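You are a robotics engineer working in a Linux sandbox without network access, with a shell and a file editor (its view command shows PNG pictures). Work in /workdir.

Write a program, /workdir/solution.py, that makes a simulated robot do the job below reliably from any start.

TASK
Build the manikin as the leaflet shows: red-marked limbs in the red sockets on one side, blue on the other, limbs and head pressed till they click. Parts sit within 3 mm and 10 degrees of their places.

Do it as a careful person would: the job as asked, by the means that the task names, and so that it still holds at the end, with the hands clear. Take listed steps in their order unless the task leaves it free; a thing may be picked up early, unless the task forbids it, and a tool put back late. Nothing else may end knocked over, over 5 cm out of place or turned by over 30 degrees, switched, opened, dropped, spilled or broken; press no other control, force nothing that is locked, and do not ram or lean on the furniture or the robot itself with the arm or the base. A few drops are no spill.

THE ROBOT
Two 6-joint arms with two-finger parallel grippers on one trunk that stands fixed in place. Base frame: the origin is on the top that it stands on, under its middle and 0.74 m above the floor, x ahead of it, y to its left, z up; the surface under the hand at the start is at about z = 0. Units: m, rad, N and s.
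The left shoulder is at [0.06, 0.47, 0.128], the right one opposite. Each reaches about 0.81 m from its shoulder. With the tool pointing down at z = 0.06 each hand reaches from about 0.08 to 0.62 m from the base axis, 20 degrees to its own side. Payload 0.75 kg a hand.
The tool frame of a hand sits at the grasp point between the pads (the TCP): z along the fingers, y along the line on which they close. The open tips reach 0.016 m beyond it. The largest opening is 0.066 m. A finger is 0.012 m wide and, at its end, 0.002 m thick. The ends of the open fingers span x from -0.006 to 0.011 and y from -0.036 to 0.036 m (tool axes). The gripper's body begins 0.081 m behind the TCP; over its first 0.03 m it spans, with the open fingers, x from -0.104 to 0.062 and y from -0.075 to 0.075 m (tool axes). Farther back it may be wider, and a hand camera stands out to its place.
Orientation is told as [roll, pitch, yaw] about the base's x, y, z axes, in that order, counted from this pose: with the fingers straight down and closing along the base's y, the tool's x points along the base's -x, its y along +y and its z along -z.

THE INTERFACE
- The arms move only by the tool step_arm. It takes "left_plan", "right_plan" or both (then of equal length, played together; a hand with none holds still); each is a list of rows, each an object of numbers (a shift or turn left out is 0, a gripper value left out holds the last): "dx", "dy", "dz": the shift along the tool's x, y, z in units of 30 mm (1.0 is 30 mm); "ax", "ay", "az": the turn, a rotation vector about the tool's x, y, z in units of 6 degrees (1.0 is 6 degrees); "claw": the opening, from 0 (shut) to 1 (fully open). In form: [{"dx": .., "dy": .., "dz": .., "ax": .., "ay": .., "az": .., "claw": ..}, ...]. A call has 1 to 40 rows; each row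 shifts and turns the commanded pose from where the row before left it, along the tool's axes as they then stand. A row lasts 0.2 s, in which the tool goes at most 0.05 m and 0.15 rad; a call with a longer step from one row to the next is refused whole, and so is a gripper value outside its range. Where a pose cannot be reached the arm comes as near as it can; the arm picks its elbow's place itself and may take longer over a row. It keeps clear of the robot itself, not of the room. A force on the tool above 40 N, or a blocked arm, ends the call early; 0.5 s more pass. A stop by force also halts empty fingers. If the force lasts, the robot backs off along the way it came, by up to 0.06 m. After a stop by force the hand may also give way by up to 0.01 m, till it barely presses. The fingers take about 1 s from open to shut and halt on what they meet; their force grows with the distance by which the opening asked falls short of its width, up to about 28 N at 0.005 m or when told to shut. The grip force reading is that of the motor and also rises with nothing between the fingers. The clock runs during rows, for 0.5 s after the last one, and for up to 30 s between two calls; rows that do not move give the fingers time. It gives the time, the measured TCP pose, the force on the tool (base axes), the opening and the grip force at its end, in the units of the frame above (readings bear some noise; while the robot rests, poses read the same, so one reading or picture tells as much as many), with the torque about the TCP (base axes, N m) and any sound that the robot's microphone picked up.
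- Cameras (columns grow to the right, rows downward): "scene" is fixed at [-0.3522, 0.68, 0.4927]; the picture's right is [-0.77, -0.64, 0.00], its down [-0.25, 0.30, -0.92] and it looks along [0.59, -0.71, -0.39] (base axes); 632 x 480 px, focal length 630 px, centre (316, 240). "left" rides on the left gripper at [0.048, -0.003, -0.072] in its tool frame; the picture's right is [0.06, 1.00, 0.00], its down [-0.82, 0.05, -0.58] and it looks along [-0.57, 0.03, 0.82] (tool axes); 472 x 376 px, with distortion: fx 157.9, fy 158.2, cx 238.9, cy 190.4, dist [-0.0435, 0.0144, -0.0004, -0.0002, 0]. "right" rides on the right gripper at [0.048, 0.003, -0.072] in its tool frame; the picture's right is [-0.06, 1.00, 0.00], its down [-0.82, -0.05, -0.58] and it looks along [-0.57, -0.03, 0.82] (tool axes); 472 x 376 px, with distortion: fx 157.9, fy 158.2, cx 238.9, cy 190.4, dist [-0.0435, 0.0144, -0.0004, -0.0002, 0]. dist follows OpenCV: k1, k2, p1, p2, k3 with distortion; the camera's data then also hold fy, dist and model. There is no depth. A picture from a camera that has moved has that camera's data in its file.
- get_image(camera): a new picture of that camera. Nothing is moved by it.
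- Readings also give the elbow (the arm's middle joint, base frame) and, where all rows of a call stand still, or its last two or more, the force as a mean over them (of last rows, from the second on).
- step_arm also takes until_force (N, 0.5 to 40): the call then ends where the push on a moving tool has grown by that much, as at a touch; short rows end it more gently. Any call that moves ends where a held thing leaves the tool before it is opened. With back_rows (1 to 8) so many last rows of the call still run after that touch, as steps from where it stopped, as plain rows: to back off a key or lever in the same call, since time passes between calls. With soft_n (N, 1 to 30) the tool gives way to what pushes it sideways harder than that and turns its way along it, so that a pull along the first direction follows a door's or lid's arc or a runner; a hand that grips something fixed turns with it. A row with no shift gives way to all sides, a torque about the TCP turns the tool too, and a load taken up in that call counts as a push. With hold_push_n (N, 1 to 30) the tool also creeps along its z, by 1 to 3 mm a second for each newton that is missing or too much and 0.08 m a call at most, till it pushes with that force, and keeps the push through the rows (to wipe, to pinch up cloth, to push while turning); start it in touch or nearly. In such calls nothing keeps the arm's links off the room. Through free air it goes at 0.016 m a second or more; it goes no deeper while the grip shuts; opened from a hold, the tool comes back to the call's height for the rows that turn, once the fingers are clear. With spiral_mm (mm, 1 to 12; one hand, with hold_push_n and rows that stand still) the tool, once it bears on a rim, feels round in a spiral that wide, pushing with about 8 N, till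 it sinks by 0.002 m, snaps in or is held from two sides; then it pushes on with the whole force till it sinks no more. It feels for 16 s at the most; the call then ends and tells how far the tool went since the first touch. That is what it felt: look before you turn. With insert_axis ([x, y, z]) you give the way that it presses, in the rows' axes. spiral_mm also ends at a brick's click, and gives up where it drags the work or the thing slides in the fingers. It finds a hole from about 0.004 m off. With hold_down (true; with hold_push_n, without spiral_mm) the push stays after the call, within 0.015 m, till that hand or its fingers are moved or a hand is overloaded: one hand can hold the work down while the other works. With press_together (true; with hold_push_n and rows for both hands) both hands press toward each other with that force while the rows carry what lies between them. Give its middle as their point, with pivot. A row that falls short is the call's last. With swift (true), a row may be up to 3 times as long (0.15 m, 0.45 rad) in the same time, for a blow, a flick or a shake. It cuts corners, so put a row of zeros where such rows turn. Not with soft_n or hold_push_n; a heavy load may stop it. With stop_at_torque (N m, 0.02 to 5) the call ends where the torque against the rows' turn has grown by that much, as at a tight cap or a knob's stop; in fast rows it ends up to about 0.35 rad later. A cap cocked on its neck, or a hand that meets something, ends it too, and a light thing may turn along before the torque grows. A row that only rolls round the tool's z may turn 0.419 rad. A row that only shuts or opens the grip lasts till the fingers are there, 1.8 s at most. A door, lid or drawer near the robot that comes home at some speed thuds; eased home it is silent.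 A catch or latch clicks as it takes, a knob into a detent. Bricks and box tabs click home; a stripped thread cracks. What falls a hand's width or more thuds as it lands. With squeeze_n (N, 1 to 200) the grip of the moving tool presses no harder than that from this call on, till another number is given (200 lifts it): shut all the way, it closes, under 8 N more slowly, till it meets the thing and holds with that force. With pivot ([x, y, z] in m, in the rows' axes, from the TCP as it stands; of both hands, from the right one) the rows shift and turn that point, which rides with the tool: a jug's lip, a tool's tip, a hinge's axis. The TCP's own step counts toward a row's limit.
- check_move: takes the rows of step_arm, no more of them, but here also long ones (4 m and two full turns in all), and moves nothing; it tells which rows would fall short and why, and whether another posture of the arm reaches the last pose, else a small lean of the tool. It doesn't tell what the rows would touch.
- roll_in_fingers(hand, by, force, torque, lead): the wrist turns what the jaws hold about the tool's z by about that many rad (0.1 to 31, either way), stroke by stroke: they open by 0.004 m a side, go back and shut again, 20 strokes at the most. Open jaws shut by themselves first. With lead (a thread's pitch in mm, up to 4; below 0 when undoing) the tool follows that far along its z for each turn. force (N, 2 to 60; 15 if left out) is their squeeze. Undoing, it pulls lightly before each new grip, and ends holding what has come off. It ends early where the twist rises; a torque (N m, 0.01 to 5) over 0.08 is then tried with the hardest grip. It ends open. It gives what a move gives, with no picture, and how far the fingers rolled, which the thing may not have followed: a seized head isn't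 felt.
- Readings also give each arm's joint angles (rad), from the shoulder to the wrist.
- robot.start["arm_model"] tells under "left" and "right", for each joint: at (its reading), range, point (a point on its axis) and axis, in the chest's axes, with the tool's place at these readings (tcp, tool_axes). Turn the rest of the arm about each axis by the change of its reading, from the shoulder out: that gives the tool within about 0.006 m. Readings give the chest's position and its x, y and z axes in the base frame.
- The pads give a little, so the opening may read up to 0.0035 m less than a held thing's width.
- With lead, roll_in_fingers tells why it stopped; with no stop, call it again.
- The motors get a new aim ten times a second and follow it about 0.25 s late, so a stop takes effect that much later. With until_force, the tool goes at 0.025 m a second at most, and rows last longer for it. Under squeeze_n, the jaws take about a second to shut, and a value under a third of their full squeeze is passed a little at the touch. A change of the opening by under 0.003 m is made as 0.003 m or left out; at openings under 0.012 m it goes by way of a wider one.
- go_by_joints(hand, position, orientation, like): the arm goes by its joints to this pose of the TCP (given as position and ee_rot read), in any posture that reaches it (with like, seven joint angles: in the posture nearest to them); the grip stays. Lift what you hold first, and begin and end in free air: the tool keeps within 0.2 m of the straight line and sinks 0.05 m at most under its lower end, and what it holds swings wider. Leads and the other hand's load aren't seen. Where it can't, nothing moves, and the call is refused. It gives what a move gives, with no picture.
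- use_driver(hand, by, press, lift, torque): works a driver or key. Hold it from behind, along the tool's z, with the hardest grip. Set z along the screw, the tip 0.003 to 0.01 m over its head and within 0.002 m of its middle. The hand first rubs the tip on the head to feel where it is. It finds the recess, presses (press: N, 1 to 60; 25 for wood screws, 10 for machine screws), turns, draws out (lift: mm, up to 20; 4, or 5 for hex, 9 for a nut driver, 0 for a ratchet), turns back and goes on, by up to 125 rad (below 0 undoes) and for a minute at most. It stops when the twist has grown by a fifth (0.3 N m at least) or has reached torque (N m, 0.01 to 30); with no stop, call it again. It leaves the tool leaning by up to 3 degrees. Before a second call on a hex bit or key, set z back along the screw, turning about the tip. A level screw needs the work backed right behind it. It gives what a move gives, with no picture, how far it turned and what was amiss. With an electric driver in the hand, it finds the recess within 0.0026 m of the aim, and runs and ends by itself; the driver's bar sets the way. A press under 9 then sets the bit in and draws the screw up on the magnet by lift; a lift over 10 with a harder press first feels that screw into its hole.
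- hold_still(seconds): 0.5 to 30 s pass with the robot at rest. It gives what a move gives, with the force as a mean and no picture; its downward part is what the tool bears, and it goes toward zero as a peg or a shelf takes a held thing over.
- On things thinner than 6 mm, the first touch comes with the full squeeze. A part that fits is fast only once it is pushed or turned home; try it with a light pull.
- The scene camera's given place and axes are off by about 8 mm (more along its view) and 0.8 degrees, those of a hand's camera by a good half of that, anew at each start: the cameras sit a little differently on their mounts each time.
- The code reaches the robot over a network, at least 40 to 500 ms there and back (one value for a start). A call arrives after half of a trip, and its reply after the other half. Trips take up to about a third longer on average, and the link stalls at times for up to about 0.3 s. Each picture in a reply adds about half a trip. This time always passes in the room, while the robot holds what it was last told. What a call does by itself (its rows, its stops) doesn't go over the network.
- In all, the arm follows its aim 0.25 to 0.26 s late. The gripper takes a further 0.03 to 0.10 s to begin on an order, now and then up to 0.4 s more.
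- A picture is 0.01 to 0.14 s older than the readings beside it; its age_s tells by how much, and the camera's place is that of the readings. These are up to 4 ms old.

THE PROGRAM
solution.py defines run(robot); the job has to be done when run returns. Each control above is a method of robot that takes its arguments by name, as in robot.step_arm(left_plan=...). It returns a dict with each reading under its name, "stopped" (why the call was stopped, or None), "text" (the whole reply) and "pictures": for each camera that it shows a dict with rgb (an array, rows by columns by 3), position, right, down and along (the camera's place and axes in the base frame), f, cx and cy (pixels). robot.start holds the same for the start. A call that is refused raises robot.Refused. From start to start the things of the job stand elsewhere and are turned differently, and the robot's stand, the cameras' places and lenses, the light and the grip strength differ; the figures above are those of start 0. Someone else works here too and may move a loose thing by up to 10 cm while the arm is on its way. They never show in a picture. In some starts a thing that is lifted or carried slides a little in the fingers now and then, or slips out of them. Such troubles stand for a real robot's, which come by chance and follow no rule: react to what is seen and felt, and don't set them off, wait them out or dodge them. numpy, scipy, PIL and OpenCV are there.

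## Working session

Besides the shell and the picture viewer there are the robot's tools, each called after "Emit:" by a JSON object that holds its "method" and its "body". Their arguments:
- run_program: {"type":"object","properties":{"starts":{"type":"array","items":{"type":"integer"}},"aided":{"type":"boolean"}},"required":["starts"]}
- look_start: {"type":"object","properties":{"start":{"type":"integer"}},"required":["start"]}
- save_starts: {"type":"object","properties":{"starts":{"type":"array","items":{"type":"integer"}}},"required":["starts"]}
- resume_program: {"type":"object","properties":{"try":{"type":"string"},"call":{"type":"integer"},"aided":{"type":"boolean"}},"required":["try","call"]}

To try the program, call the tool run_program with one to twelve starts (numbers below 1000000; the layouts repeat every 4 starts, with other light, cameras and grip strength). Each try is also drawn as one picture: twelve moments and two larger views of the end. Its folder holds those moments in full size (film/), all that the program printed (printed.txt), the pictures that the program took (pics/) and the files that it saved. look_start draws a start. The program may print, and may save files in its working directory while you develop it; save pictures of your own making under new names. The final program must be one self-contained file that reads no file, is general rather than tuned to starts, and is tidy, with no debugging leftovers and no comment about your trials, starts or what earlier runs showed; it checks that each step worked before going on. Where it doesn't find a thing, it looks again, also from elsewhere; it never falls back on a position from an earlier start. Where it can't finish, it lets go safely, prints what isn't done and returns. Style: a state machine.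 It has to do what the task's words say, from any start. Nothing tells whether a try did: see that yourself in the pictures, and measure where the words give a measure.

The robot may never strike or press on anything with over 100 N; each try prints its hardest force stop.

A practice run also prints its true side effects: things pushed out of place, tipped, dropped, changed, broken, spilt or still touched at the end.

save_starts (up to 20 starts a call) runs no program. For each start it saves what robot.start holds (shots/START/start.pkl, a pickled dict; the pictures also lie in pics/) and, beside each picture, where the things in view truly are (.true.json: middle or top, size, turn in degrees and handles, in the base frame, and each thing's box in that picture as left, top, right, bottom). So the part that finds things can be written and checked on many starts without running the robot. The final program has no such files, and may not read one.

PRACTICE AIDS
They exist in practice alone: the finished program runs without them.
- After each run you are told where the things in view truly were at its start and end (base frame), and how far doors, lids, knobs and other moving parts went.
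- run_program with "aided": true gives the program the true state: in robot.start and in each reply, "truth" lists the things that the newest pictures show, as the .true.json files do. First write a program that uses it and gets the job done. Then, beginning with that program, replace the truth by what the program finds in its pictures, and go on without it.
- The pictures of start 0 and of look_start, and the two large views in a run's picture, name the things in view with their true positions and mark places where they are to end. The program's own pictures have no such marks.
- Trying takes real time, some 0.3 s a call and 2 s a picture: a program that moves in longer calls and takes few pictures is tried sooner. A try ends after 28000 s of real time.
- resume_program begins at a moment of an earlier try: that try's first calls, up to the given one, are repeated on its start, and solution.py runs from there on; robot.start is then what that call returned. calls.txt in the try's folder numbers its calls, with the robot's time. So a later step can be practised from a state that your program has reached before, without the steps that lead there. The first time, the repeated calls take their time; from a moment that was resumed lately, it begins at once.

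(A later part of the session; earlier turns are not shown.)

```bash
cd /workdir && cat src/27_find.py src/30_arm.py src/35_plan.py
```

```text
# ---------------------------------------------------------------- finding things on the table

CELL = 0.005
FIELD = np.array([(-0.2, -0.5, CELL), (0.68, 0.5, 0.16)])       # corners of the space that is searched
FOUND = 0.2     # how well a thing has to fit to count as found
ROUND, REVERSIBLE = ("waist", "neck", "head"), ("waist", "neck")
ANY_YAW = np.arange(0, 360, 8)
YAWS = {"leaflet": np.arange(-140, -39, 2), "pelvis": np.arange(-180, 0, 8), **dict.fromkeys(ROUND, np.zeros(1))}


def measure_cast(views):
    """The tint of one camera's views, from the colour of the table."""
    points = np.mgrid[0:0.4:0.01, -0.35:0.35:0.01, 0:1].reshape(3, -1).T
    logs = []
    for view in views:
        x, y = np.round(view.project(points[view.contains(points)])).astype(int).T
        logs.append(np.log(view.rgb[y, x][free_pixels(view, view.fingers)[y, x] > 0] + 10.0))
    colours = -np.diff(np.vstack(logs))
    return np.median(colours[colours[:, 0] < np.quantile(colours[:, 0], 0.8)], 0) - TABLE_COLOUR


def has_moved(thing, view, scene):
    """Whether the table shows where the foot of a thing should be."""
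    solid = max(thing.solids, key=lambda solid: solid.volume)
    points = solid.surface(0.004)
    points = points[apply(thing.pose, points)[:, 2] < 0.025]
    points = points[::1 + len(points) // 300]
    outward = unit((points @ solid.planes[:, :3].T + solid.planes[:, 3] > -0.001) @ solid.planes[:, :3])
    points = apply(thing.pose, points - 0.005 * outward)
    points = points[view.contains(points) & (norm(points - view.pose[:3, 3]) < 0.6)]
    points = points[unhidden(view.pose[:3, 3], points, scene + hand_things(view.tool, view.opening) + view.other_arm)]
    table = likeness(view, "table") * free_pixels(view, view.fingers, 10)
    return len(points) > 30 and sample(table, view.project(points)[None]).mean() > 0.06


def agreement(views, points, known=()):
    """For a 2-D array of points, the share of the views in which each looks wooden, red and blue.

    Where known things show, a view says little.
    """
    total = np.zeros((*points.shape[:2], 4), np.float32)
    for view in views:
        wooden = np.max([likeness(view, material) for material in ("wood", "holder", "base")], 0)
        layers = np.dstack([wooden, likeness(view, "red"), likeness(view, "blue"), np.ones_like(wooden)])
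        layers[free_pixels(view, known, 1) == 0] = (0.04, 0, 0, 0.08)
        layers *= free_pixels(view, view.fingers)[..., None]
        for rows in (slice(first, first + 16) for first in range(0, len(points), 16)):
            local = apply(inv(view.pose), points[rows]).astype(np.float32)
            weights = np.maximum(unit(local)[..., 2:] - 0.3, 0) / norm(local)[..., None] ** 2
            total[rows] += cv2.remap(layers, view.pixels(local).astype(np.float32), None, cv2.INTER_LINEAR) * weights
    return total[..., :3] / (total[..., 3:] + 1.5)


def marks_merit(thing, views):
    """From -1 to 1, how much more the coloured marks of a thing show their own colour than the other."""
    merits = [sign * np.subtract(*agreement(views, apply(thing.pose, [0.8 * solid.vertices + 0.2 * solid.middle]))[0, :, 1:].T).mean()
              for solid in thing.solids for sign, colour in ((1, "red"), (-1, "blue")) if solid.material == colour]
    return np.mean(merits) if merits else 0.0


def probes(thing):
    """Points in and around a thing, the first of them low and deep; for each a layer of the field, its value and a weight."""
    corners = apply(thing.pose, thing.corners)
    low, high = np.maximum(corners.min(0) - 0.012, (-1, -1, CELL)), np.minimum(corners.max(0) + 0.012, (1, 1, FIELD[1, 2] - CELL))
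    strength = 0.94
    if thing.name == "leaflet":     # paper looks half like wood, and only its lower front is seen from all round
        high, strength = np.minimum(high, (1, -0.07, 0.015)), 0.75
    points = np.random.default_rng(0).uniform(low, high, (4000, 3))
    points = points[np.abs(thing.distance(points)) < 0.015][:300]
    points = points[np.argsort(thing.distance(points) + 0.2 * points[:, 2])]
    eyes = (low + high) / 2 + loft([(0.45, 0.1), (0.35, 0.3)], sides=7) - (0, 0.3 * (strength < 0.9), 0)
    covered = strength * np.mean([~unhidden(eye, 2 * points - eye, [thing]) for eye in eyes], 0)
    groups = [(points, np.zeros(len(points), int), covered, np.full(len(points), 1 / len(points) / covered.var()))]
    groups += [(apply(thing.pose, [solid.middle]), [layer], [1.0], [0.1]) for solid in thing.solids
               for layer, colour in ((1, "red"), (2, "blue")) if solid.material == colour]
    return [np.concatenate(column) for column in zip(*groups)]


def attitudes(thing):
    """Poses in which a fallen part may lie on the table; a limb may also lie on something low, or lean on it."""
    centre = np.average([solid.middle for solid in thing.solids], 0, [solid.volume for solid in thing.solids])
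    fine, coarse = sphere(2000), sphere(200)
    if thing.name in ROUND:
        fine = np.c_[norm(fine[:, :2]), np.zeros(len(fine)), fine[:, 2]][:1200 if thing.name in REVERSIBLE else None]
    heights, rough = (((centre - thing.corners) @ ups.T).max(0) for ups in (fine, coarse))
    rests = [(up, 0) for up, height in zip(fine, heights) if height <= heights[fine @ up > 0.94].min()]
    if thing.name in JOINTS:
        rests += [(up, 0.02) for up, _ in rests] + [(up, 0) for up in coarse[rough < heights.min() + 0.02]]
    return [pose(UP * (z - (thing.corners @ up).min()), towards(up).T) for up, z in rests]


class Field:
    """What the views agree on, cell by cell."""

    def __init__(self, views, known=()):
        self.views, self.scene = views, []
        self.points = np.stack(np.meshgrid(*[np.arange(low, high, CELL) for low, high in FIELD.T], indexing="ij"), -1, dtype=np.float32)
        self.values = agreement(views, self.points.reshape(len(self.points), -1, 3), known).reshape(self.points.shape)
        for thing in known:
            self.claim(thing)

    def claim(self, thing):
        """Leaves what a thing fills out of later searches."""
        for points, values in zip(self.points, self.values):
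            cells = (values[..., 0] > 0.25) & (norm(points - apply(thing.pose, thing.middle)) < thing.radius + 0.01)
            if cells.any():
                values[cells] *= (thing.distance(points[cells]) > 0.005)[:, None]
        self.scene.append(thing)

    def guesses(self, thing, yaws):
        """Poses that suit a thing that is shifted and turned on the table, each with its misfit; the best come first."""
        points, layers, values, weights = probes(thing)
        anchor = points[0] * (1, 1, 0)
        cells = np.argwhere(self.values[:, :, round(points[0, 2] / CELL) - 1, 0] > 0.55 * values[0])
        strides = np.array(self.values.strides) // self.values.itemsize
        offsets = [np.round((points - anchor) @ rot(UP * yaw).T / CELL - UP).astype(int) @ strides[:3] + layers for yaw in yaws]
        misfits = np.array([np.concatenate([(self.values.take(some[:, None] + offset, mode="clip") - values) ** 2 @ weights
                                            for some in np.array_split(cells @ strides[:2], 20)]) for offset in offsets])
        turns = np.array([rot(UP * yaw) @ (apply(thing.pose, thing.middle) - anchor) for yaw in yaws])
        middles = FIELD[0, :2] + CELL * cells + turns[:, None, :2]
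        while misfits.min(initial=np.inf) < np.inf:
            turn, cell = np.unravel_index(misfits.argmin(), misfits.shape)
            yield misfits[turn, cell], flat_pose(*(FIELD[0, :2] + CELL * cells[cell]), 0, yaws[turn]) @ pose(-anchor) @ thing.pose
            misfits[(norm(middles - middles[turn, cell]) < 0.03) & (np.cos(yaws - yaws[turn]) > -0.3)[:, None]] = np.inf

    def views_of(self, thing):
        """The nearest views that show a thing."""
        middle = apply(thing.pose, [thing.middle])
        views = [view for view in self.views
                 if view.contains(middle, 15)[0] and unhidden(view.pose[:3, 3], middle, view.fingers + self.scene)[0]]
        return sorted(views, key=lambda view: norm(view.pose[:3, 3] - middle[0]))[:8]

    def best_fit(self, thing, poses, spread):
        best = Fit(thing.pose, 0.0, 0)
        for where in poses:
            views = self.views_of(thing.at(where))
            found = fit([(thing.at(where), spread, thing.middle)], views, self.scene, (2, 1, 0.8))[0]
            found = found._replace(score=found.score + 0.2 * marks_merit(thing.at(found.pose), views))
            best = max(best, found, key=lambda fit: fit.score)
        return best

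    def find(self, thing):
        """The best fit of a thing that stands upright, anywhere on the table."""
        guesses = islice(self.guesses(thing, YAWS.get(thing.name, ANY_YAW) * DEG), 4)
        return self.best_fit(thing, [where for _, where in guesses], spread_of(3, 0.7, 0.01, 5))

    def find_fallen(self, thing, seats):
        """The best fit of a part that may lie anyhow, or have dropped into one of its seats."""
        guesses = [guess for T in attitudes(thing) for guess in islice(self.guesses(thing.at(T), ANY_YAW * DEG), 3)]
        poses = [where for _, where in sorted(guesses, key=lambda guess: guess[0])[:24]]
        leans = [pose(), *(pose(rotation=rot(axis)) for axis in loft([(0, 0.2)], sides=6))]
        best = self.best_fit(thing, poses + [seat @ lean for seat, lean in product(seats, leans)], spread_of(3, 3, 5, 5))
        middle = pose(thing.middle)
        rolls = [best.pose @ middle @ flat_pose(0, 0, 0, roll) @ inv(middle) for roll in np.arange(0, 360, 30) * DEG]
        return self.best_fit(thing, rolls, spread_of(2, 2, 5, 5))


# ---------------------------------------------------------------- moving an arm

FULL_OPENING = 0.066
STIFFNESS = np.array([90, 205, 220, 45, 95, 30])        # of each joint, in N m a radian
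FRICTION = np.array([0.25, 0.33, 0.42, 0.15, 0.12, 0.22]) * DEG       # how far each joint trails its aim


def step_row(A, B):
    step = inv(A) @ B
    values = np.r_[step[:3, 3] / 0.03, rotvec(step[:3, :3]) / (6 * DEG)]
    return dict(zip(("dx", "dy", "dz", "ax", "ay", "az"), map(float, values)))


def eased(steps):
    """Shares of a way that is so many full steps long, with short steps at both ends."""
    count = int(np.ceil(steps)) + min(3, int(2 * steps))
    speeds = np.minimum(np.minimum(np.arange(1, count + 1), np.arange(count, 0, -1)), 2.5) if count else np.ones(1)
    return np.cumsum(speeds) / speeds.sum()


class Link:
    """The robot, and all that it has heard."""

    def __init__(self, robot):
        self.robot, self.sounds = robot, []
        self.arms = [Arm(self, side) for side in SIDES]

    def call(self, control, **arguments):
        try:
            return getattr(self.robot, control)(**arguments)
        except self.robot.Refused as refusal:
            raise Trouble(f"the robot refuses: {refusal}")

    def step(self, **arguments):
        reply = self.call("step_arm", **arguments)
        self.sounds += [line for line in reply["text"].splitlines() if line.startswith("heard")]
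        for arm in self.arms:       # a resting arm creeps, too
            arm.read(reply)
        return reply


class Arm:
    """Moves one arm along paths of joint readings, making up for its sag and friction."""

    def __init__(self, link, side):
        self.link, self.side = link, side
        self.rig = Rig(link.robot.start, side)
        self.chain = self.rig.chain
        self.read(link.robot.start)
        self.rest = self.q          # where it would come to rest without friction
        self.sent = None            # where it was sent, while something may hold it back
        self.load = None            # the thing in the fingers, posed in the tool's frame

    def read(self, reply):
        position, angles, joints, self.opening, self.force = (
            reply[f"{self.side}_{key}"] for key in ("position", "ee_rot", "joint angles", "gripper_width", "ft_force"))
        self.q = self.chain.refined(np.array(joints)[self.chain.used], pose(position, aim(angles[2], -angles[1], angles[0])))
        self.stopped = reply.get("stopped")

    @property
    def goal(self):
        return self.q if self.sent is None else self.sent

    @property
    def tool(self):
        return self.rig.tool(self.q)

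    def sag(self, q):
        T, points, axes = self.chain.forward(q)
        levers = np.cross(axes, T[:3, 3] - 0.12 * T[:3, 2] - points)[:, 2]
        return levers * (0, 0.036, 0.029, 0.09, 0.035, 0)

    def send(self, rows, **options):
        """Plays rows; tells whether all of them were played."""
        reply = self.link.step(**{self.side + "_plan": rows}, **options)
        if self.load and (self.opening < 0.006 or "left the tool" in reply["text"]):
            lost, self.load, self.sent, self.rest = self.load, None, None, self.q
            raise Trouble(f"the {lost.name} has slipped out of the fingers")
        return not self.stopped and "out of reach" not in reply["text"]

    def follow(self, path, touching=False):
        """Passes one set of joint readings a row; tells whether all the rows were played.

        In free air the next move starts from where the arm has got to; in touch, from where it was sent.
        """
        for first in range(0, len(path), 38):
            before = self.goal
            lag = self.rest - before
            aims = [before + self.sag(before) + lag]
            for q in path[first:first + 38]:
                lag = np.clip(lag + q - before, -FRICTION, FRICTION)
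                aims.append(q + self.sag(q) + lag)
                before = q
            poses = [self.chain.forward(q)[0] for q in aims]
            done = self.send([step_row(a, b) for a, b in zip(poses, poses[1:])] + [{}])
            self.sent = before if done and touching else None
            self.rest = self.goal + lag * done
            if not done:
                return False
        return True

    def line(self, target, step):
        """Joint readings along the straight way to the target, or None."""
        q = self.goal
        start, path = self.rig.tool(q), []
        way = gap(target, start)
        for share in eased(max(norm(way[:3]) / step, norm(way[3:]) / min(0.12, 5 * step))):
            q = self.rig.solve(between(start, target, share), q)
            if q is None:
                return None
            path.append(q)
        return path

    def move(self, target, step=0.01, touching=False):
        path = self.line(target, step)
        return path is not None and self.follow(path, touching)

    def legs(self, corners, step):
        """Joint readings along straight ways from corner to corner, easing in and out of each."""
        path = []
        for start, goal in zip(corners, corners[1:]):
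            tools = [self.rig.tool(q) for q in np.linspace(start, goal, 9)]
            ways = np.array([gap(a, b) for a, b in zip(tools, tools[1:])])
            pace = max(8 * norm(ways[:, :3]).max() / step, 8 * norm(ways[:, 3:]).max() / 0.12, np.abs(goal - start).max() / 0.16)
            path += [start + share * (goal - start) for share in eased(pace) if pace]
        return path

    def settle(self, target, tolerance=0.0007, tries=6):
        """Creeps up on a pose nearby; gives the distance that is left."""
        for turn in range(tries + 1):
            miss = gap(target, self.tool)
            left = max(norm(miss[:3] * (1, 1, 0.6)), 0.05 * norm(miss[3:]))
            if left < tolerance * (1 + 0.1 * turn) or turn == tries or not self.move(target):
                return left

    def lean(self, q, point, force):
        """Aims so far beyond these joint readings that the hand presses straight down on a point with that force."""
        _, points, axes = self.rig.true.forward(q)
        goal = q + np.cross(axes, point - points) @ (-force * UP) / STIFFNESS
        return self.follow(np.linspace(self.goal, goal, int(np.abs(goal - self.goal).max() / 0.04) + 3)[1:], True)

    def grip(self, opening, **options):
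        self.send([{"claw": float(np.clip(opening / FULL_OPENING, 0, 1))}, {}], **options)

    def look(self):
        picture = self.link.call("get_image", camera=self.side)["pictures"][self.side]
        return View(picture, self.rig, self.q, self.opening)


# ---------------------------------------------------------------- keeping clear

LINK_RADII = (0.075, 0.06, 0.04, 0.04)      # pedestal, upper arm, forearm, wrist
SWEEP = np.array([0.6, 0.6, 0.5, 0.25, 0.25, 0.12])       # how far each joint swings the hand, in m a radian
WIDE = 0.04     # clearances are not told beyond this
ROOMY = 0.015   # room enough for an arm on its way
AMPLE = 0.01    # room enough for fingers that are placed with care


def link_ends(rig, q):
    tool, points, _ = rig.true.forward(q)
    return tool, np.array([points[1] * (1, 1, 0), points[1], points[2], points[4], tool[:3, 3] - 0.15 * tool[:3, 2]])


def arm_things(rig, q, opening):
    """A whole arm as things that are in the way."""
    tool, ends = link_ends(rig, q)
    links = [Solid(np.vstack([ball(a, radius), ball(b, radius)])[::5], "robot")
             for a, b, radius in zip(ends, ends[1:], LINK_RADII)]
    return hand_things(tool, opening) + [Thing("camera", HAND_CAMERA, tool, 0.012), Thing("arm", links, pose(), 0.02)]


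class Room:
    """The space that one arm has, with its fingers at some opening and perhaps a load (posed in the tool's frame)."""

    def __init__(self, rig, things):
        self.rig, self.hand, self.opening = rig, [], 0.0
        self.points = np.vstack([apply(thing.pose, thing.skin()) for thing in things])
        self.tree = cKDTree(self.points)

    def having(self, opening, load=None):
        room, opening = copy(self), min(opening, FULL_OPENING)
        room.hand = [(T, solid, 0.0) for T in finger_poses(opening) for solid in FINGER]
        room.hand += [(pose(), solid, 0.003) for solid in PALM + HAND_CAMERA]
        room.hand += [(load.pose, solid, 0.0) for solid in load.solids] if load else []
        room.opening = opening
        return room

    def hand_clearance(self, tool, extra=()):
        near = self.points[self.tree.query_ball_point(apply(tool, (0, 0, -0.04)), 0.17 + WIDE, return_sorted=False)]
        least = WIDE
        for T, solid, pad in self.hand:
            T = tool @ T
            offsets = near - apply(T, solid.middle)
            close = near[np.einsum("ij,ij->i", offsets, offsets) < (solid.radius + pad + least) ** 2]
            height = (solid.vertices @ T[2, :3]).min() + T[2, 3] - pad
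            least = min(least, 4 * height, height + 0.006)      # the table is where it is thought to be
            if len(close):
                least = min(least, solid.distance((close - T[:3, 3]) @ T[:3, :3]).min() - pad)
            for centres, radius in extra:
                least = min(least, solid.distance((centres - T[:3, 3]) @ T[:3, :3]).min() - radius)
        return least

    def clearance(self, q):
        tool, ends = link_ends(self.rig, q)
        balls = [np.linspace(a, b, n) for a, b, n in zip(ends, ends[1:], (3, 7, 9, 3))]
        least = min(norm(balls[3][:, None] - balls[i]).min() - LINK_RADII[i] - LINK_RADII[3] for i in (0, 1))
        least = min(least, norm((ends[3] - ends[1])[:2]) - 0.08)     # over its own shoulder the wrist is hard to steer
        for centres, radius in zip(balls[1:], LINK_RADII[1:]):
            distance = self.tree.query(centres, distance_upper_bound=radius + WIDE + 0.01)[0]
            least = min(least, distance.min() - radius - 0.008, centres[:, 2].min() - radius - 0.008)
        if norm(tool[:3, 3]) < 0.22:        # the robot refuses to bring its fingers near its trunk, as it reckons them
            for finger in hand_things(self.rig.chain.forward(q)[0], self.opening)[:2]:
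                least = min(least, 2 * (norm(apply(finger.pose, finger.skin())[:, :2]).min() - 0.064))
        return min(least, self.hand_clearance(tool, list(zip(balls[:2], LINK_RADII))))

    def porch(self, q):
        """The joint readings with the most room that a short straight way from these leads to, without getting tighter."""
        tool, here = self.rig.tool(q), self.clearance(q)
        side, back, best = tool[:3, 1], -tool[:3, 2], (here, q)
        for direction in unit([UP, back, UP + back, back * (1, 1, 0), UP + side, UP - side]) if here < ROOMY else []:
            step = q
            for distance in np.arange(0.01, 0.085, 0.01):
                step = self.rig.solve(shifted(tool, distance * direction), step)
                room = -1 if step is None else self.clearance(step)
                if room < here - 0.001:
                    break
                best = max(best, (min(room, ROOMY + 0.004) - 0.02 * distance, step), key=lambda entry: entry[0])
        return best[1]

    def reach(self, start, goal, margin):
        """How much of the straight way between two joint readings keeps the margin, as a share."""
        length, share, good = max(np.abs(goal - start) @ SWEEP, 1e-6), 0.0, 0.0
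        while True:
            q = start + share * (goal - start)
            spare = self.clearance(q) - margin(q)
            if spare < 0 or share == 1:
                return good if spare < 0 else 1.0
            good, share = share, min(1.0, share + (1.5 * spare + 0.008) / length)

    def route(self, start, goal):
        """Corners of a free way between two joint readings, or None; two random trees grow till they meet."""
        ends = [(q, self.clearance(q) - 0.001) for q in (start, goal)]

        def margin(q):
            return min(ROOMY, *(least + 0.05 * np.abs(q - end) @ SWEEP for end, least in ends))

        if self.reach(start, goal, margin) == 1:
            return [start, goal]
        random = np.random.default_rng(0)
        trees = [[[start]], [[goal]]]

        def grow(tree, towards):
            way = min(tree, key=lambda way: np.abs(way[-1] - towards) @ SWEEP)
            share = self.reach(way[-1], towards, margin)
            tree.append(way + [way[-1] + share * (towards - way[-1])])
            return share

        for turn in range(240):
            this, that = trees[turn % 2], trees[1 - turn % 2]
            towards = start + random.random() * (goal - start) + random.normal(size=6) * (0.25 + turn / 300)
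            if grow(this, np.clip(towards + (0, -0.25, -0.1, 0, 0, 0), *self.rig.limits.T)) > 0 and grow(that, this[-1][-1]) == 1:
                way, corners = trees[0][-1] + trees[1][-1][-2::-1], [start]
                while len(way) > 1:
                    far = next(i for i in range(len(way) - 1, 0, -1) if i == 1 or self.reach(way[0], way[i], margin) == 1)
                    way = way[far:]
                    corners.append(way[0])
                return corners
        return None
```

```bash
cd /workdir && cat src/40_grasp.py src/45_look.py src/50_shop.py
```

```text
# ---------------------------------------------------------------- choosing a grasp

# Ways to hold a part, in millimetres and degrees: a point between the pads, the part's width there, how far up the pads
# that point lies, the fingers' headings and tilts about an axis of the part, and what clearance it is worth to avoid them.
Hold = namedtuple("Hold", "point width depth headings tilts cost axis", defaults=(0, UP))
Grasp = namedtuple("Grasp", "tool width cost")      # the tool's pose in the part's frame, and the width between the pads
Way = namedtuple("Way", "merit postures")


class Part:
    """How a part is taken and where it goes, in millimetres and degrees."""

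    def __init__(self, name, host, place, rise, holds, spares, push, firm=16, give=9, entry=8, clicks=False, holder=None):
        self.name = name
        self.host, self.place = host, pose(np.array(place) / 1000)      # the place is in the host's frame
        self.rise = rise / 1000         # how far above its place it is just free
        self.holds = holds              # by these it is put in its place
        self.spares = spares            # by these it is only picked up or passed on
        self.push = push                # a point to push on, how far the fingers reach over it, and their tilts
        self.firm = firm                # how many newtons it can be pressed with while it is held
        self.give = give / 1000         # how far the arm may be held back before the part counts as blocked
        self.entry = entry / 1000       # how deep it has to go to be surely in
        self.clicks, self.holder = clicks, holder
        self.turns = [flat_pose(0, 0, 0, a * DEG) for a in (range(0, 360, 15) if name in ROUND else [0])]

    @lru_cache
    def grasps(self, spare):
        """The grasps at which only the pads touch the part."""
        room, grasps = Room(None, [Thing(self.name, SHAPES[self.name], pose(UP))]), []
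        for point, width, depth, headings, tilts, cost, axis in self.spares if spare else self.holds:
            holding, around = room.having(width / 1000 + 0.003), room.having(width / 1000 + PLAY)
            for heading, tilt in product(headings, tilts):
                R = towards(axis) @ aim(heading * DEG, tilt * DEG)
                tool = pose((point - R @ (4, 0, depth)) / 1000, R)
                raised = pose(UP) @ tool
                if min(holding.hand_clearance(raised), around.hand_clearance(raised @ BACK) - 0.003) > 0:
                    grasps.append(Grasp(tool, width / 1000, cost / 1000))
        return grasps

    def pushes(self):
        """Tool poses, in the part's frame, at which the underside of the shut fingers lies on it."""
        point, over, tilts = self.push
        for heading, tilt in product(AROUND, tilts):
            R = aim(heading * DEG, tilt * DEG)
            yield pose((point - R @ (10 + 0.19 * over, 0, 16 - over)) / 1000, R)


def limb_holds(name, *segments):
    """Holds all round a limb's segments, each given by the share of its length at which it is held and its width there."""
    joints = JOINTS[name]
    return [Hold(a + share * (b - a), width, 11, AROUND, (-115, -90, -65, 65, 90, 115), axis=b - a)
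            for a, b, (share, width) in zip(joints, joints[1:], segments)]


def body_holds(hold, height=None):
    """A hold from all sides in its plane, and one by the top and the bottom."""
    tilts = range(-180, 180, 15)
    holds = [hold._replace(tilts=tilts)]
    return holds + [Hold((0, 0, height / 2), height, 8, (90, 270), tilts, axis=(1, 0, 0))] if height else holds


AROUND = range(0, 360, 10)
LEG_SEGMENTS, ARM_SEGMENTS = ((0.55, 20), (0.68, 25)), ((0.55, 16), (0.4, 15), (0.45, 14))
# No leg is held with the rod between the fingers; across its bend the pads would swing the blue leg round.
RED_KNEE = Hold(JOINTS["red leg"][1], 18, 10, range(-110, 131, 10), (52, 60, 68, 76))
BLUE_KNEE = Hold(JOINTS["blue leg"][1], 18, 9, [*range(74, 135, 10), *range(254, 305, 10)], (45, 52, 60, 68), axis=(-15, 7, 113))
PELVIS = Hold((0, 0, 15), 39, 7, (0, 180), range(42, 62, 3))
WAIST = Hold((0, 0, 11), 34, 9, [0], (35, 42, 50))
CHEST = Hold((0, 0, 38), 42, 6, (0, 180), range(15, 65, 2))
NECK = Hold((0, 0, 10), 20, 10, [0], (20, 28, 36))
HEAD = Hold((0, 0, 23), 33, 7, [0], (20, 30, 40, 50))
LEVEL = dict(tilts=(60, 70, 80), cost=5)
ON_FOOT = ((0, -9, 8.7), 0, (30, 40, 50, 60))
PARTS = {part.name: part for part in (      # in the order of the leaflet
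    Part("red leg", "stand", (-19.4, -4.5, 19.5), 12, [RED_KNEE], limb_holds("red leg", *LEG_SEGMENTS),
         ON_FOOT, firm=22, clicks=True, holder="red holder"),
    Part("blue leg", "stand", (34.1, -12.6, 19.5), 12, [BLUE_KNEE, BLUE_KNEE._replace(headings=range(0, 301, 10), cost=4)],
         limb_holds("blue leg", *LEG_SEGMENTS), ON_FOOT, firm=22, clicks=True, holder="blue holder"),
    Part("pelvis", "stand", (0, 0, 160.5), 136.5, [PELVIS], body_holds(PELVIS, 32), ((14, 0, 32), 0, (40, 60))),
    Part("waist", "stand", (0, 0, 193), 104, [WAIST, WAIST._replace(**LEVEL)], body_holds(WAIST, 18), ((11, 0, 18), 0, (40, 60))),
    Part("chest", "stand", (0, 0, 211), 86, [CHEST], body_holds(CHEST, 58), ((11, 0, 57), 0, (40, 60))),
    Part("neck", "stand", (0, 0, 269), 28, [NECK, NECK._replace(**LEVEL)], body_holds(NECK, 15), ((8, 0, 15), 0, (40, 60))),
    Part("head", "stand", (0, 0, 284), 13, [HEAD, HEAD._replace(**LEVEL)], body_holds(HEAD),
         ((0, 0, 40), 12, [79]), firm=4, entry=3.5, clicks=True),
    Part("blue arm", "chest", (33.1, 0, 43), 14.5, [Hold((8.5, -1.7, 11), 19, 9, range(160, 201, 5), range(20, 71, 10))],
         limb_holds("blue arm", *ARM_SEGMENTS), ((8.5, -1.7, 19.1), 7, [79]), firm=10, give=6, clicks=True, holder="blue holder"),
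    Part("red arm", "chest", (-33.1, 0, 43), 14.5, [Hold((-2, -0.8, 11), 19, 9, range(-15, 16, 5), range(70, 101, 5))],
         limb_holds("red arm", *ARM_SEGMENTS), ((-2, -0.8, 19.3), 7, [79]), give=6, clicks=True, holder="red holder"))}
STOWED = {"red leg": pose((0.045, 0, 0.02)), "blue leg": pose((-0.045, 0, 0.02), rot((0, -0.04, 0))),       # in their holders
          "red arm": pose((-0.04, 0, 0.105), rot((0, -0.02, 0))), "blue arm": pose((0.04, 0, 0.105), rot((0, 0.02, 0)))}
PLAY = 0.018        # how much wider than a part the fingers come at it
SLACK = 0.005       # how much wider than a part the fingers leave it
BACK = pose((0, 0, -0.045))
NO_WAY = Way(-1.0, None)


def clear_way(stops, enough=-1.0, tightest=0.0):
    """The better way through (room, tool pose) stops, if none is too tight and its merit is enough.

    The merit is the least clearance, less something for joints that are near a limit or a dead point.
    """
    best, rig, options = NO_WAY, stops[0][0].rig, []
    for _, tool in stops:
        options.append(rig.postures(tool))
        if not options[-1]:
            return NO_WAY
    for q in sorted(options[0], key=lambda q: abs(q[3])):
        way = [q]
        for choices in options[1:]:
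            way.append(min(choices, key=lambda q: np.abs(q - way[-1]).max()))
        way = np.array(way)
        bend, leeway = np.abs(way[:, 4]).min(), np.minimum(way - rig.limits[:, 0], rig.limits[:, 1] - way).min()
        if bend < 0.15 or np.abs(np.diff(way, axis=0)).max() > 0.8:
            continue
        cost = 0.0002 * abs(q[3]) + np.maximum((0.7 - bend, 0.2 - leeway, 1 - way[:, 2].min()), 0) @ (0.003, 0.02, 0.008)
        least, needed = AMPLE, max(tightest, enough + cost, best.merit + cost)
        for (room, _), q in zip(stops, way):
            least = min(least, room.clearance(q)) if least > needed else least
        if least > needed:
            best = Way(least - cost, way)
    return best


def best_way(options, enough=-1.0, tightest=0.0):
    """Of several (label, stops), the label and the way with the most merit."""
    best = None, NO_WAY
    for label, stops in options:
        way = clear_way(stops, max(enough, best[1].merit), tightest)
        best = (label, way) if way.merit > best[1].merit else best
    return best


def picking(room, tool, width):
    """Stops of taking a part, in a room without that part."""
    around, holding = room.having(width + PLAY), room.having(width)
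    return [(around, tool @ BACK), (around, between(tool, tool @ BACK, 0.5)), (around, tool), (holding, shifted(tool, UP * 0.035))]


def placing(room, tool, width, rise):
    """Stops of lowering a part to its place and leaving it, in a room without that part."""
    around, holding = room.having(width + SLACK), room.having(width)
    return ([(holding, shifted(tool, UP * height)) for height in np.linspace(rise + 0.015, 0.005, int(rise / 0.03) + 2)]
            + [(around, between(tool, tool @ BACK, share)) for share in (0, 0.5, 1)])


# ---------------------------------------------------------------- choosing where to look from

# Places of the left hand above all things, with its heading, tilt and spin; the right hand takes their mirror images.
OUTLOOKS = ((0.28, 0.22, 0.35, -140, -10, 0), (0.40, 0.34, 0.35, -170, -10, 0), (0.42, 0.50, 0.35, -80, 10, 0),
            (0.48, 0.44, 0.35, -90, 40, 40), (0.30, 0.46, 0.35, -70, 70, 40), (0.36, 0.48, 0.38, -20, 70, 20),
            (0.24, 0.36, 0.35, -70, 30, 60), (0.22, 0.10, 0.36, -50, 30, 0), (0.06, 0.10, 0.35, 60, -10, 40),
            (0.06, 0.04, 0.35, -30, 60, -60), (0.06, 0.08, 0.35, -40, 10, -40), (0.06, 0.30, 0.35, -60, 20, -20))
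ASIDE = (0.36, 0.49, 0.35, -100, 10, 0)
UNKNOWN = Thing("unknown", solids((cuboid((120, 620), (-330, 330), (0, 300)), "paper")), pose(), 0.015)


def outlook(rig, x, y, z, heading, tilt, spin):
    mirror = 1 if rig.side == "left" else -1
    return pose((x, mirror * y, z), aim(mirror * heading * DEG, tilt * DEG) @ rot(UP * mirror * spin * DEG))


def looking(rig, eye, target, swing=0.0):
    """The tool pose whose camera stands at the eye and sees the target clear of the fingers."""
    line = target - eye
    R = aim(bearing(line) + swing, np.arctan2(norm(line[:2]), -line[2]) - 12 * DEG)
    return pose(eye - R @ rig.mount[:3, 3], R)


def unhidden(eye, points, things):
    """Which of the points can be seen from the eye."""
    depth, seen = norm(points - eye), np.ones(len(points), bool)
    for thing in things:
        origin, rays = apply(inv(thing.pose), eye), unit(points - eye) @ thing.pose[:3, :3]
        for solid in thing.solids:
            seen &= solid.entry(origin, rays) > depth - 0.002
    return seen


def viewpoints(arm, room, points, things, distances, elevations, other_eyes=()):
    """Joint readings from which the points show, best first: near, unhidden, and across the other lines of sight."""
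    target, found = points.mean(0), []
    for distance, elevation, azimuth in product(distances, np.array(elevations) * DEG, np.arange(0, 360, 15) * DEG):
        line = np.r_[np.cos(elevation) * np.array([np.cos(azimuth), np.sin(azimuth)]), np.sin(elevation)]
        eye = target + distance * line
        across = min([min(norm(np.cross(line, unit(other - target))), 0.85) for other in other_eyes], default=1)
        options = [(q, swing) for swing in (0, -0.5, 0.5) for q in arm.rig.postures(looking(arm.rig, eye, target, swing))
                   if abs(q[4]) > 0.25 and across > 0.3]
        worth = across * np.sqrt(distances[0] / distance) * unhidden(eye, points, things).mean() ** 2 if options else 0
        found += [(worth - 0.1 * np.abs(q - arm.q) @ SWEEP - 0.2 * abs(swing), q) for q, swing in options if worth > 0.15]
    return (q for _, q in sorted(found, key=lambda entry: -entry[0]) if room.clearance(q) > 0.013)


# ---------------------------------------------------------------- what is known, and the moves that rely on it

SEARCH_ORDER = ("leaflet", "stand", "red holder", "blue holder", "chest", "pelvis", "waist", "head", "neck",
                "red leg", "blue leg", "red arm", "blue arm")


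class Shop:
    """The two arms and the things around them."""

    def __init__(self, robot):
        link = Link(robot)
        self.arms, self.sounds = link.arms, link.sounds
        self.things = {name: Thing(name, shape, pose(-UP), 0.012 if name == "leaflet" else 0.004) for name, shape in SHAPES.items()}
        self.things["trunk"] = Thing("trunk", TRUNK, pose(), 0.012)
        self.built, self.stowed = [], list(STOWED)
        for name, where in STOWED.items():
            self.things[name].pose = self.things[PARTS[name].holder].pose @ where

    def other(self, arm):
        return self.arms[1 - self.arms.index(arm)]

    def hands(self):
        return {arm.load.name: arm for arm in self.arms if arm.load}

    def standing(self):
        """The names of what stands on the table by itself."""
        return [name for name in SEARCH_ORDER if name not in [*self.built, *self.stowed, *self.hands()]]

    def scene(self, *left_out):
        loads = {name: arm.load.at(arm.tool @ arm.load.pose) for name, arm in self.hands().items()}
        return [thing for name, thing in {**self.things, **loads}.items() if name not in left_out]

    def obstacles(self, arm):
        other = self.other(arm)
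        return self.scene(arm.load and arm.load.name) + arm_things(other.rig, other.q, other.opening)

    def room(self, arm, more=()):
        return Room(arm.rig, [*self.obstacles(arm), *more]).having(arm.opening, arm.load)

    def borne(self, name):
        """The names of the parts that stand on a thing."""
        return self.built if name == "stand" else [limb for limb in self.stowed if PARTS[limb].holder == name]

    def laden(self, name, left_out=()):
        """A thing together with what it bears."""
        return joined(self.things[name], [self.things[part] for part in self.borne(name) if part not in left_out])

    def put(self, name, where):
        """Notes a thing's pose; what it bears goes with it."""
        change = where @ inv(self.things[name].pose)
        for part in self.borne(name):
            self.things[part].pose = change @ self.things[part].pose
        self.things[name].pose = where

    def place_of(self, name):
        return self.things[PARTS[name].host].pose @ PARTS[name].place

    def look(self, arm):
        view, other = arm.look(), self.other(arm)
        view.other_arm = arm_things(other.rig, other.q, other.opening)
        view.tools = {arm: view.tool, other: other.tool}
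        return view

    def locate(self, views):
        """Finds anew all that stands on the table; gives the names of what doesn't show."""
        field, missing = Field(views), []
        for name in self.standing():
            self.put(name, pose())
            found = field.find(self.laden(name))
            self.put(name, found.pose if found.score > FOUND else pose(-UP))
            if found.score > FOUND:
                field.claim(self.laden(name))
            else:
                missing.append(name)
        return missing

    def refit(self, views, spreads, wide=None, focus=None):
        """Corrects the poses of the named things, which may be in a hand; gives the names of those that don't fit.

        The first of them is searched for within the wide spread, if there is one.
        """
        guesses, hands = [], self.hands()
        for view in views:
            view.then = {name: view.tools[arm] @ inv(arm.tool) for name, arm in hands.items()}
        for name, spread in spreads.items():
            if name in hands:
                arm = hands[name]
                guesses.append((arm.load.at(arm.tool @ arm.load.pose), spread, inv(arm.load.pose)[:3, 3]))
            else:
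                guesses.append((self.laden(name, spreads), spread, np.zeros(3)))
        scene = self.scene(*spreads, *(part for name in spreads for part in self.borne(name)))
        if wide is not None:
            found = search(guesses[0], views, scene + [guess[0] for guess in guesses[1:]], wide)
            guesses[0] = (guesses[0][0].at(found.pose), *guesses[0][1:])
        fits = dict(zip(spreads, fit(guesses, views, scene, focus=focus)))
        for name in sorted((name for name in fits if fits[name].score > FITS), key=lambda name: name in PARTS):
            if name in hands:
                hands[name].load.pose = inv(hands[name].tool) @ fits[name].pose
            else:
                self.put(name, fits[name].pose)
        return [name for name in fits if fits[name].score <= FITS]

    def watch(self):
        """Looks whether all things still stand where they stood."""
        views = [self.look(arm) for arm in self.arms]
        for name in self.standing():
            if name != "leaflet" and any(has_moved(self.things[name], view, self.scene(name)) for view in views):
                raise Trouble(f"the {name} has been moved")

    def travel(self, arm, q, watchful=False):
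        """Takes the arm to these joint readings on a free way; tells whether it got there."""
        goal = arm.rig.tool(q)
        for _ in range(3):
            room = self.room(arm)
            corners = room.route(room.porch(arm.q), room.porch(q))
            if corners is None:
                return False
            path = arm.legs([arm.q, corners[0]], 0.012) + arm.legs(corners, 0.035) + arm.legs([corners[-1], q], 0.012)
            near = next((i for i, step in enumerate(path) if norm((arm.rig.tool(step) - goal)[:3, 3]) < 0.15), 0)
            for piece, last in ((path[:near], False), (path[near:], True)) if watchful and near else [(path, True)]:
                if watchful:
                    self.watch()
                if not arm.follow(piece, touching=not last):
                    break
            if arm.stopped:
                raise Trouble(f"the {arm.side} arm has met something")
            if norm(gap(goal, arm.tool) * (1, 1, 1, 0.2, 0.2, 0.2)) < 0.02 and np.abs(arm.q - q).max() < 0.2:
                return True
        return False

    def rise(self, arm):
        """Lifts the hand straight out of the things, leaning it towards its shoulder as far as the reach demands."""
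        tool = arm.tool
        axis = np.cross(unit((tool[:3, 3] - arm.chain.points[1]) * (1, 1, 0)), UP)
        for lean in np.arange(0, 61, 10) * DEG if tool[2, 3] < 0.335 else []:
            path = arm.line(nudged(tool, np.r_[0, 0, 0.345 - tool[2, 3], axis * lean]), 0.02)
            if path is not None:
                arm.follow(path)
                break

    def park(self, arm):
        q = arm.rig.postures(outlook(arm.rig, *ASIDE))[0]
        if np.abs(arm.q - q).max() > 0.15 and not self.travel(arm, q):
            raise Trouble(f"the {arm.side} arm finds no way aside")

    def bring(self, arm, q):
        """Travels watchfully, with the other arm out of the way."""
        self.park(self.other(arm))
        if not self.travel(arm, q, watchful=True):
            raise Trouble(f"the {arm.side} arm finds no free way")

    def open(self, arm, opening):
        """Sets the empty fingers, where there is room for that."""
        if abs(arm.opening - opening) > 0.003:
            room = self.room(arm)
            if min(room.having(width).clearance(arm.q) for width in np.linspace(arm.opening, opening, 5)) < 0.004:
                self.travel(arm, room.porch(arm.q))
                if room.having(opening).clearance(arm.q) < 0.004:
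                    self.park(arm)
            arm.grip(opening)

    def tour(self, arm, jitter):
        """Views from all the outlooks."""
        views = []
        self.open(arm, FULL_OPENING)
        for place in OUTLOOKS + jitter * np.array([0.03, 0.03, 0, 15, 8, 15]):
            if any(self.travel(arm, q) for q in arm.rig.postures(outlook(arm.rig, *place))[:1]):
                arm.send([{}])
                views.append(self.look(arm))
        self.park(arm)
        return views

    def spy(self, arm, target, elevations, eyes=(), keep_clear=()):
        """Up to two close views of a point, from directions that cross."""
        self.open(arm, FULL_OPENING)
        points, views = target + loft([(0, 0.005)], sides=6), []
        for _ in range(2):
            options = viewpoints(arm, self.room(arm, keep_clear), points, self.obstacles(arm), (0.115, 0.15, 0.2), elevations,
                                 [view.pose[:3, 3] for view in views] or eyes)
            if any(self.travel(arm, q) for q in islice(options, 4)):
                arm.send([{}])
                views.append(self.look(arm))
        return views
```

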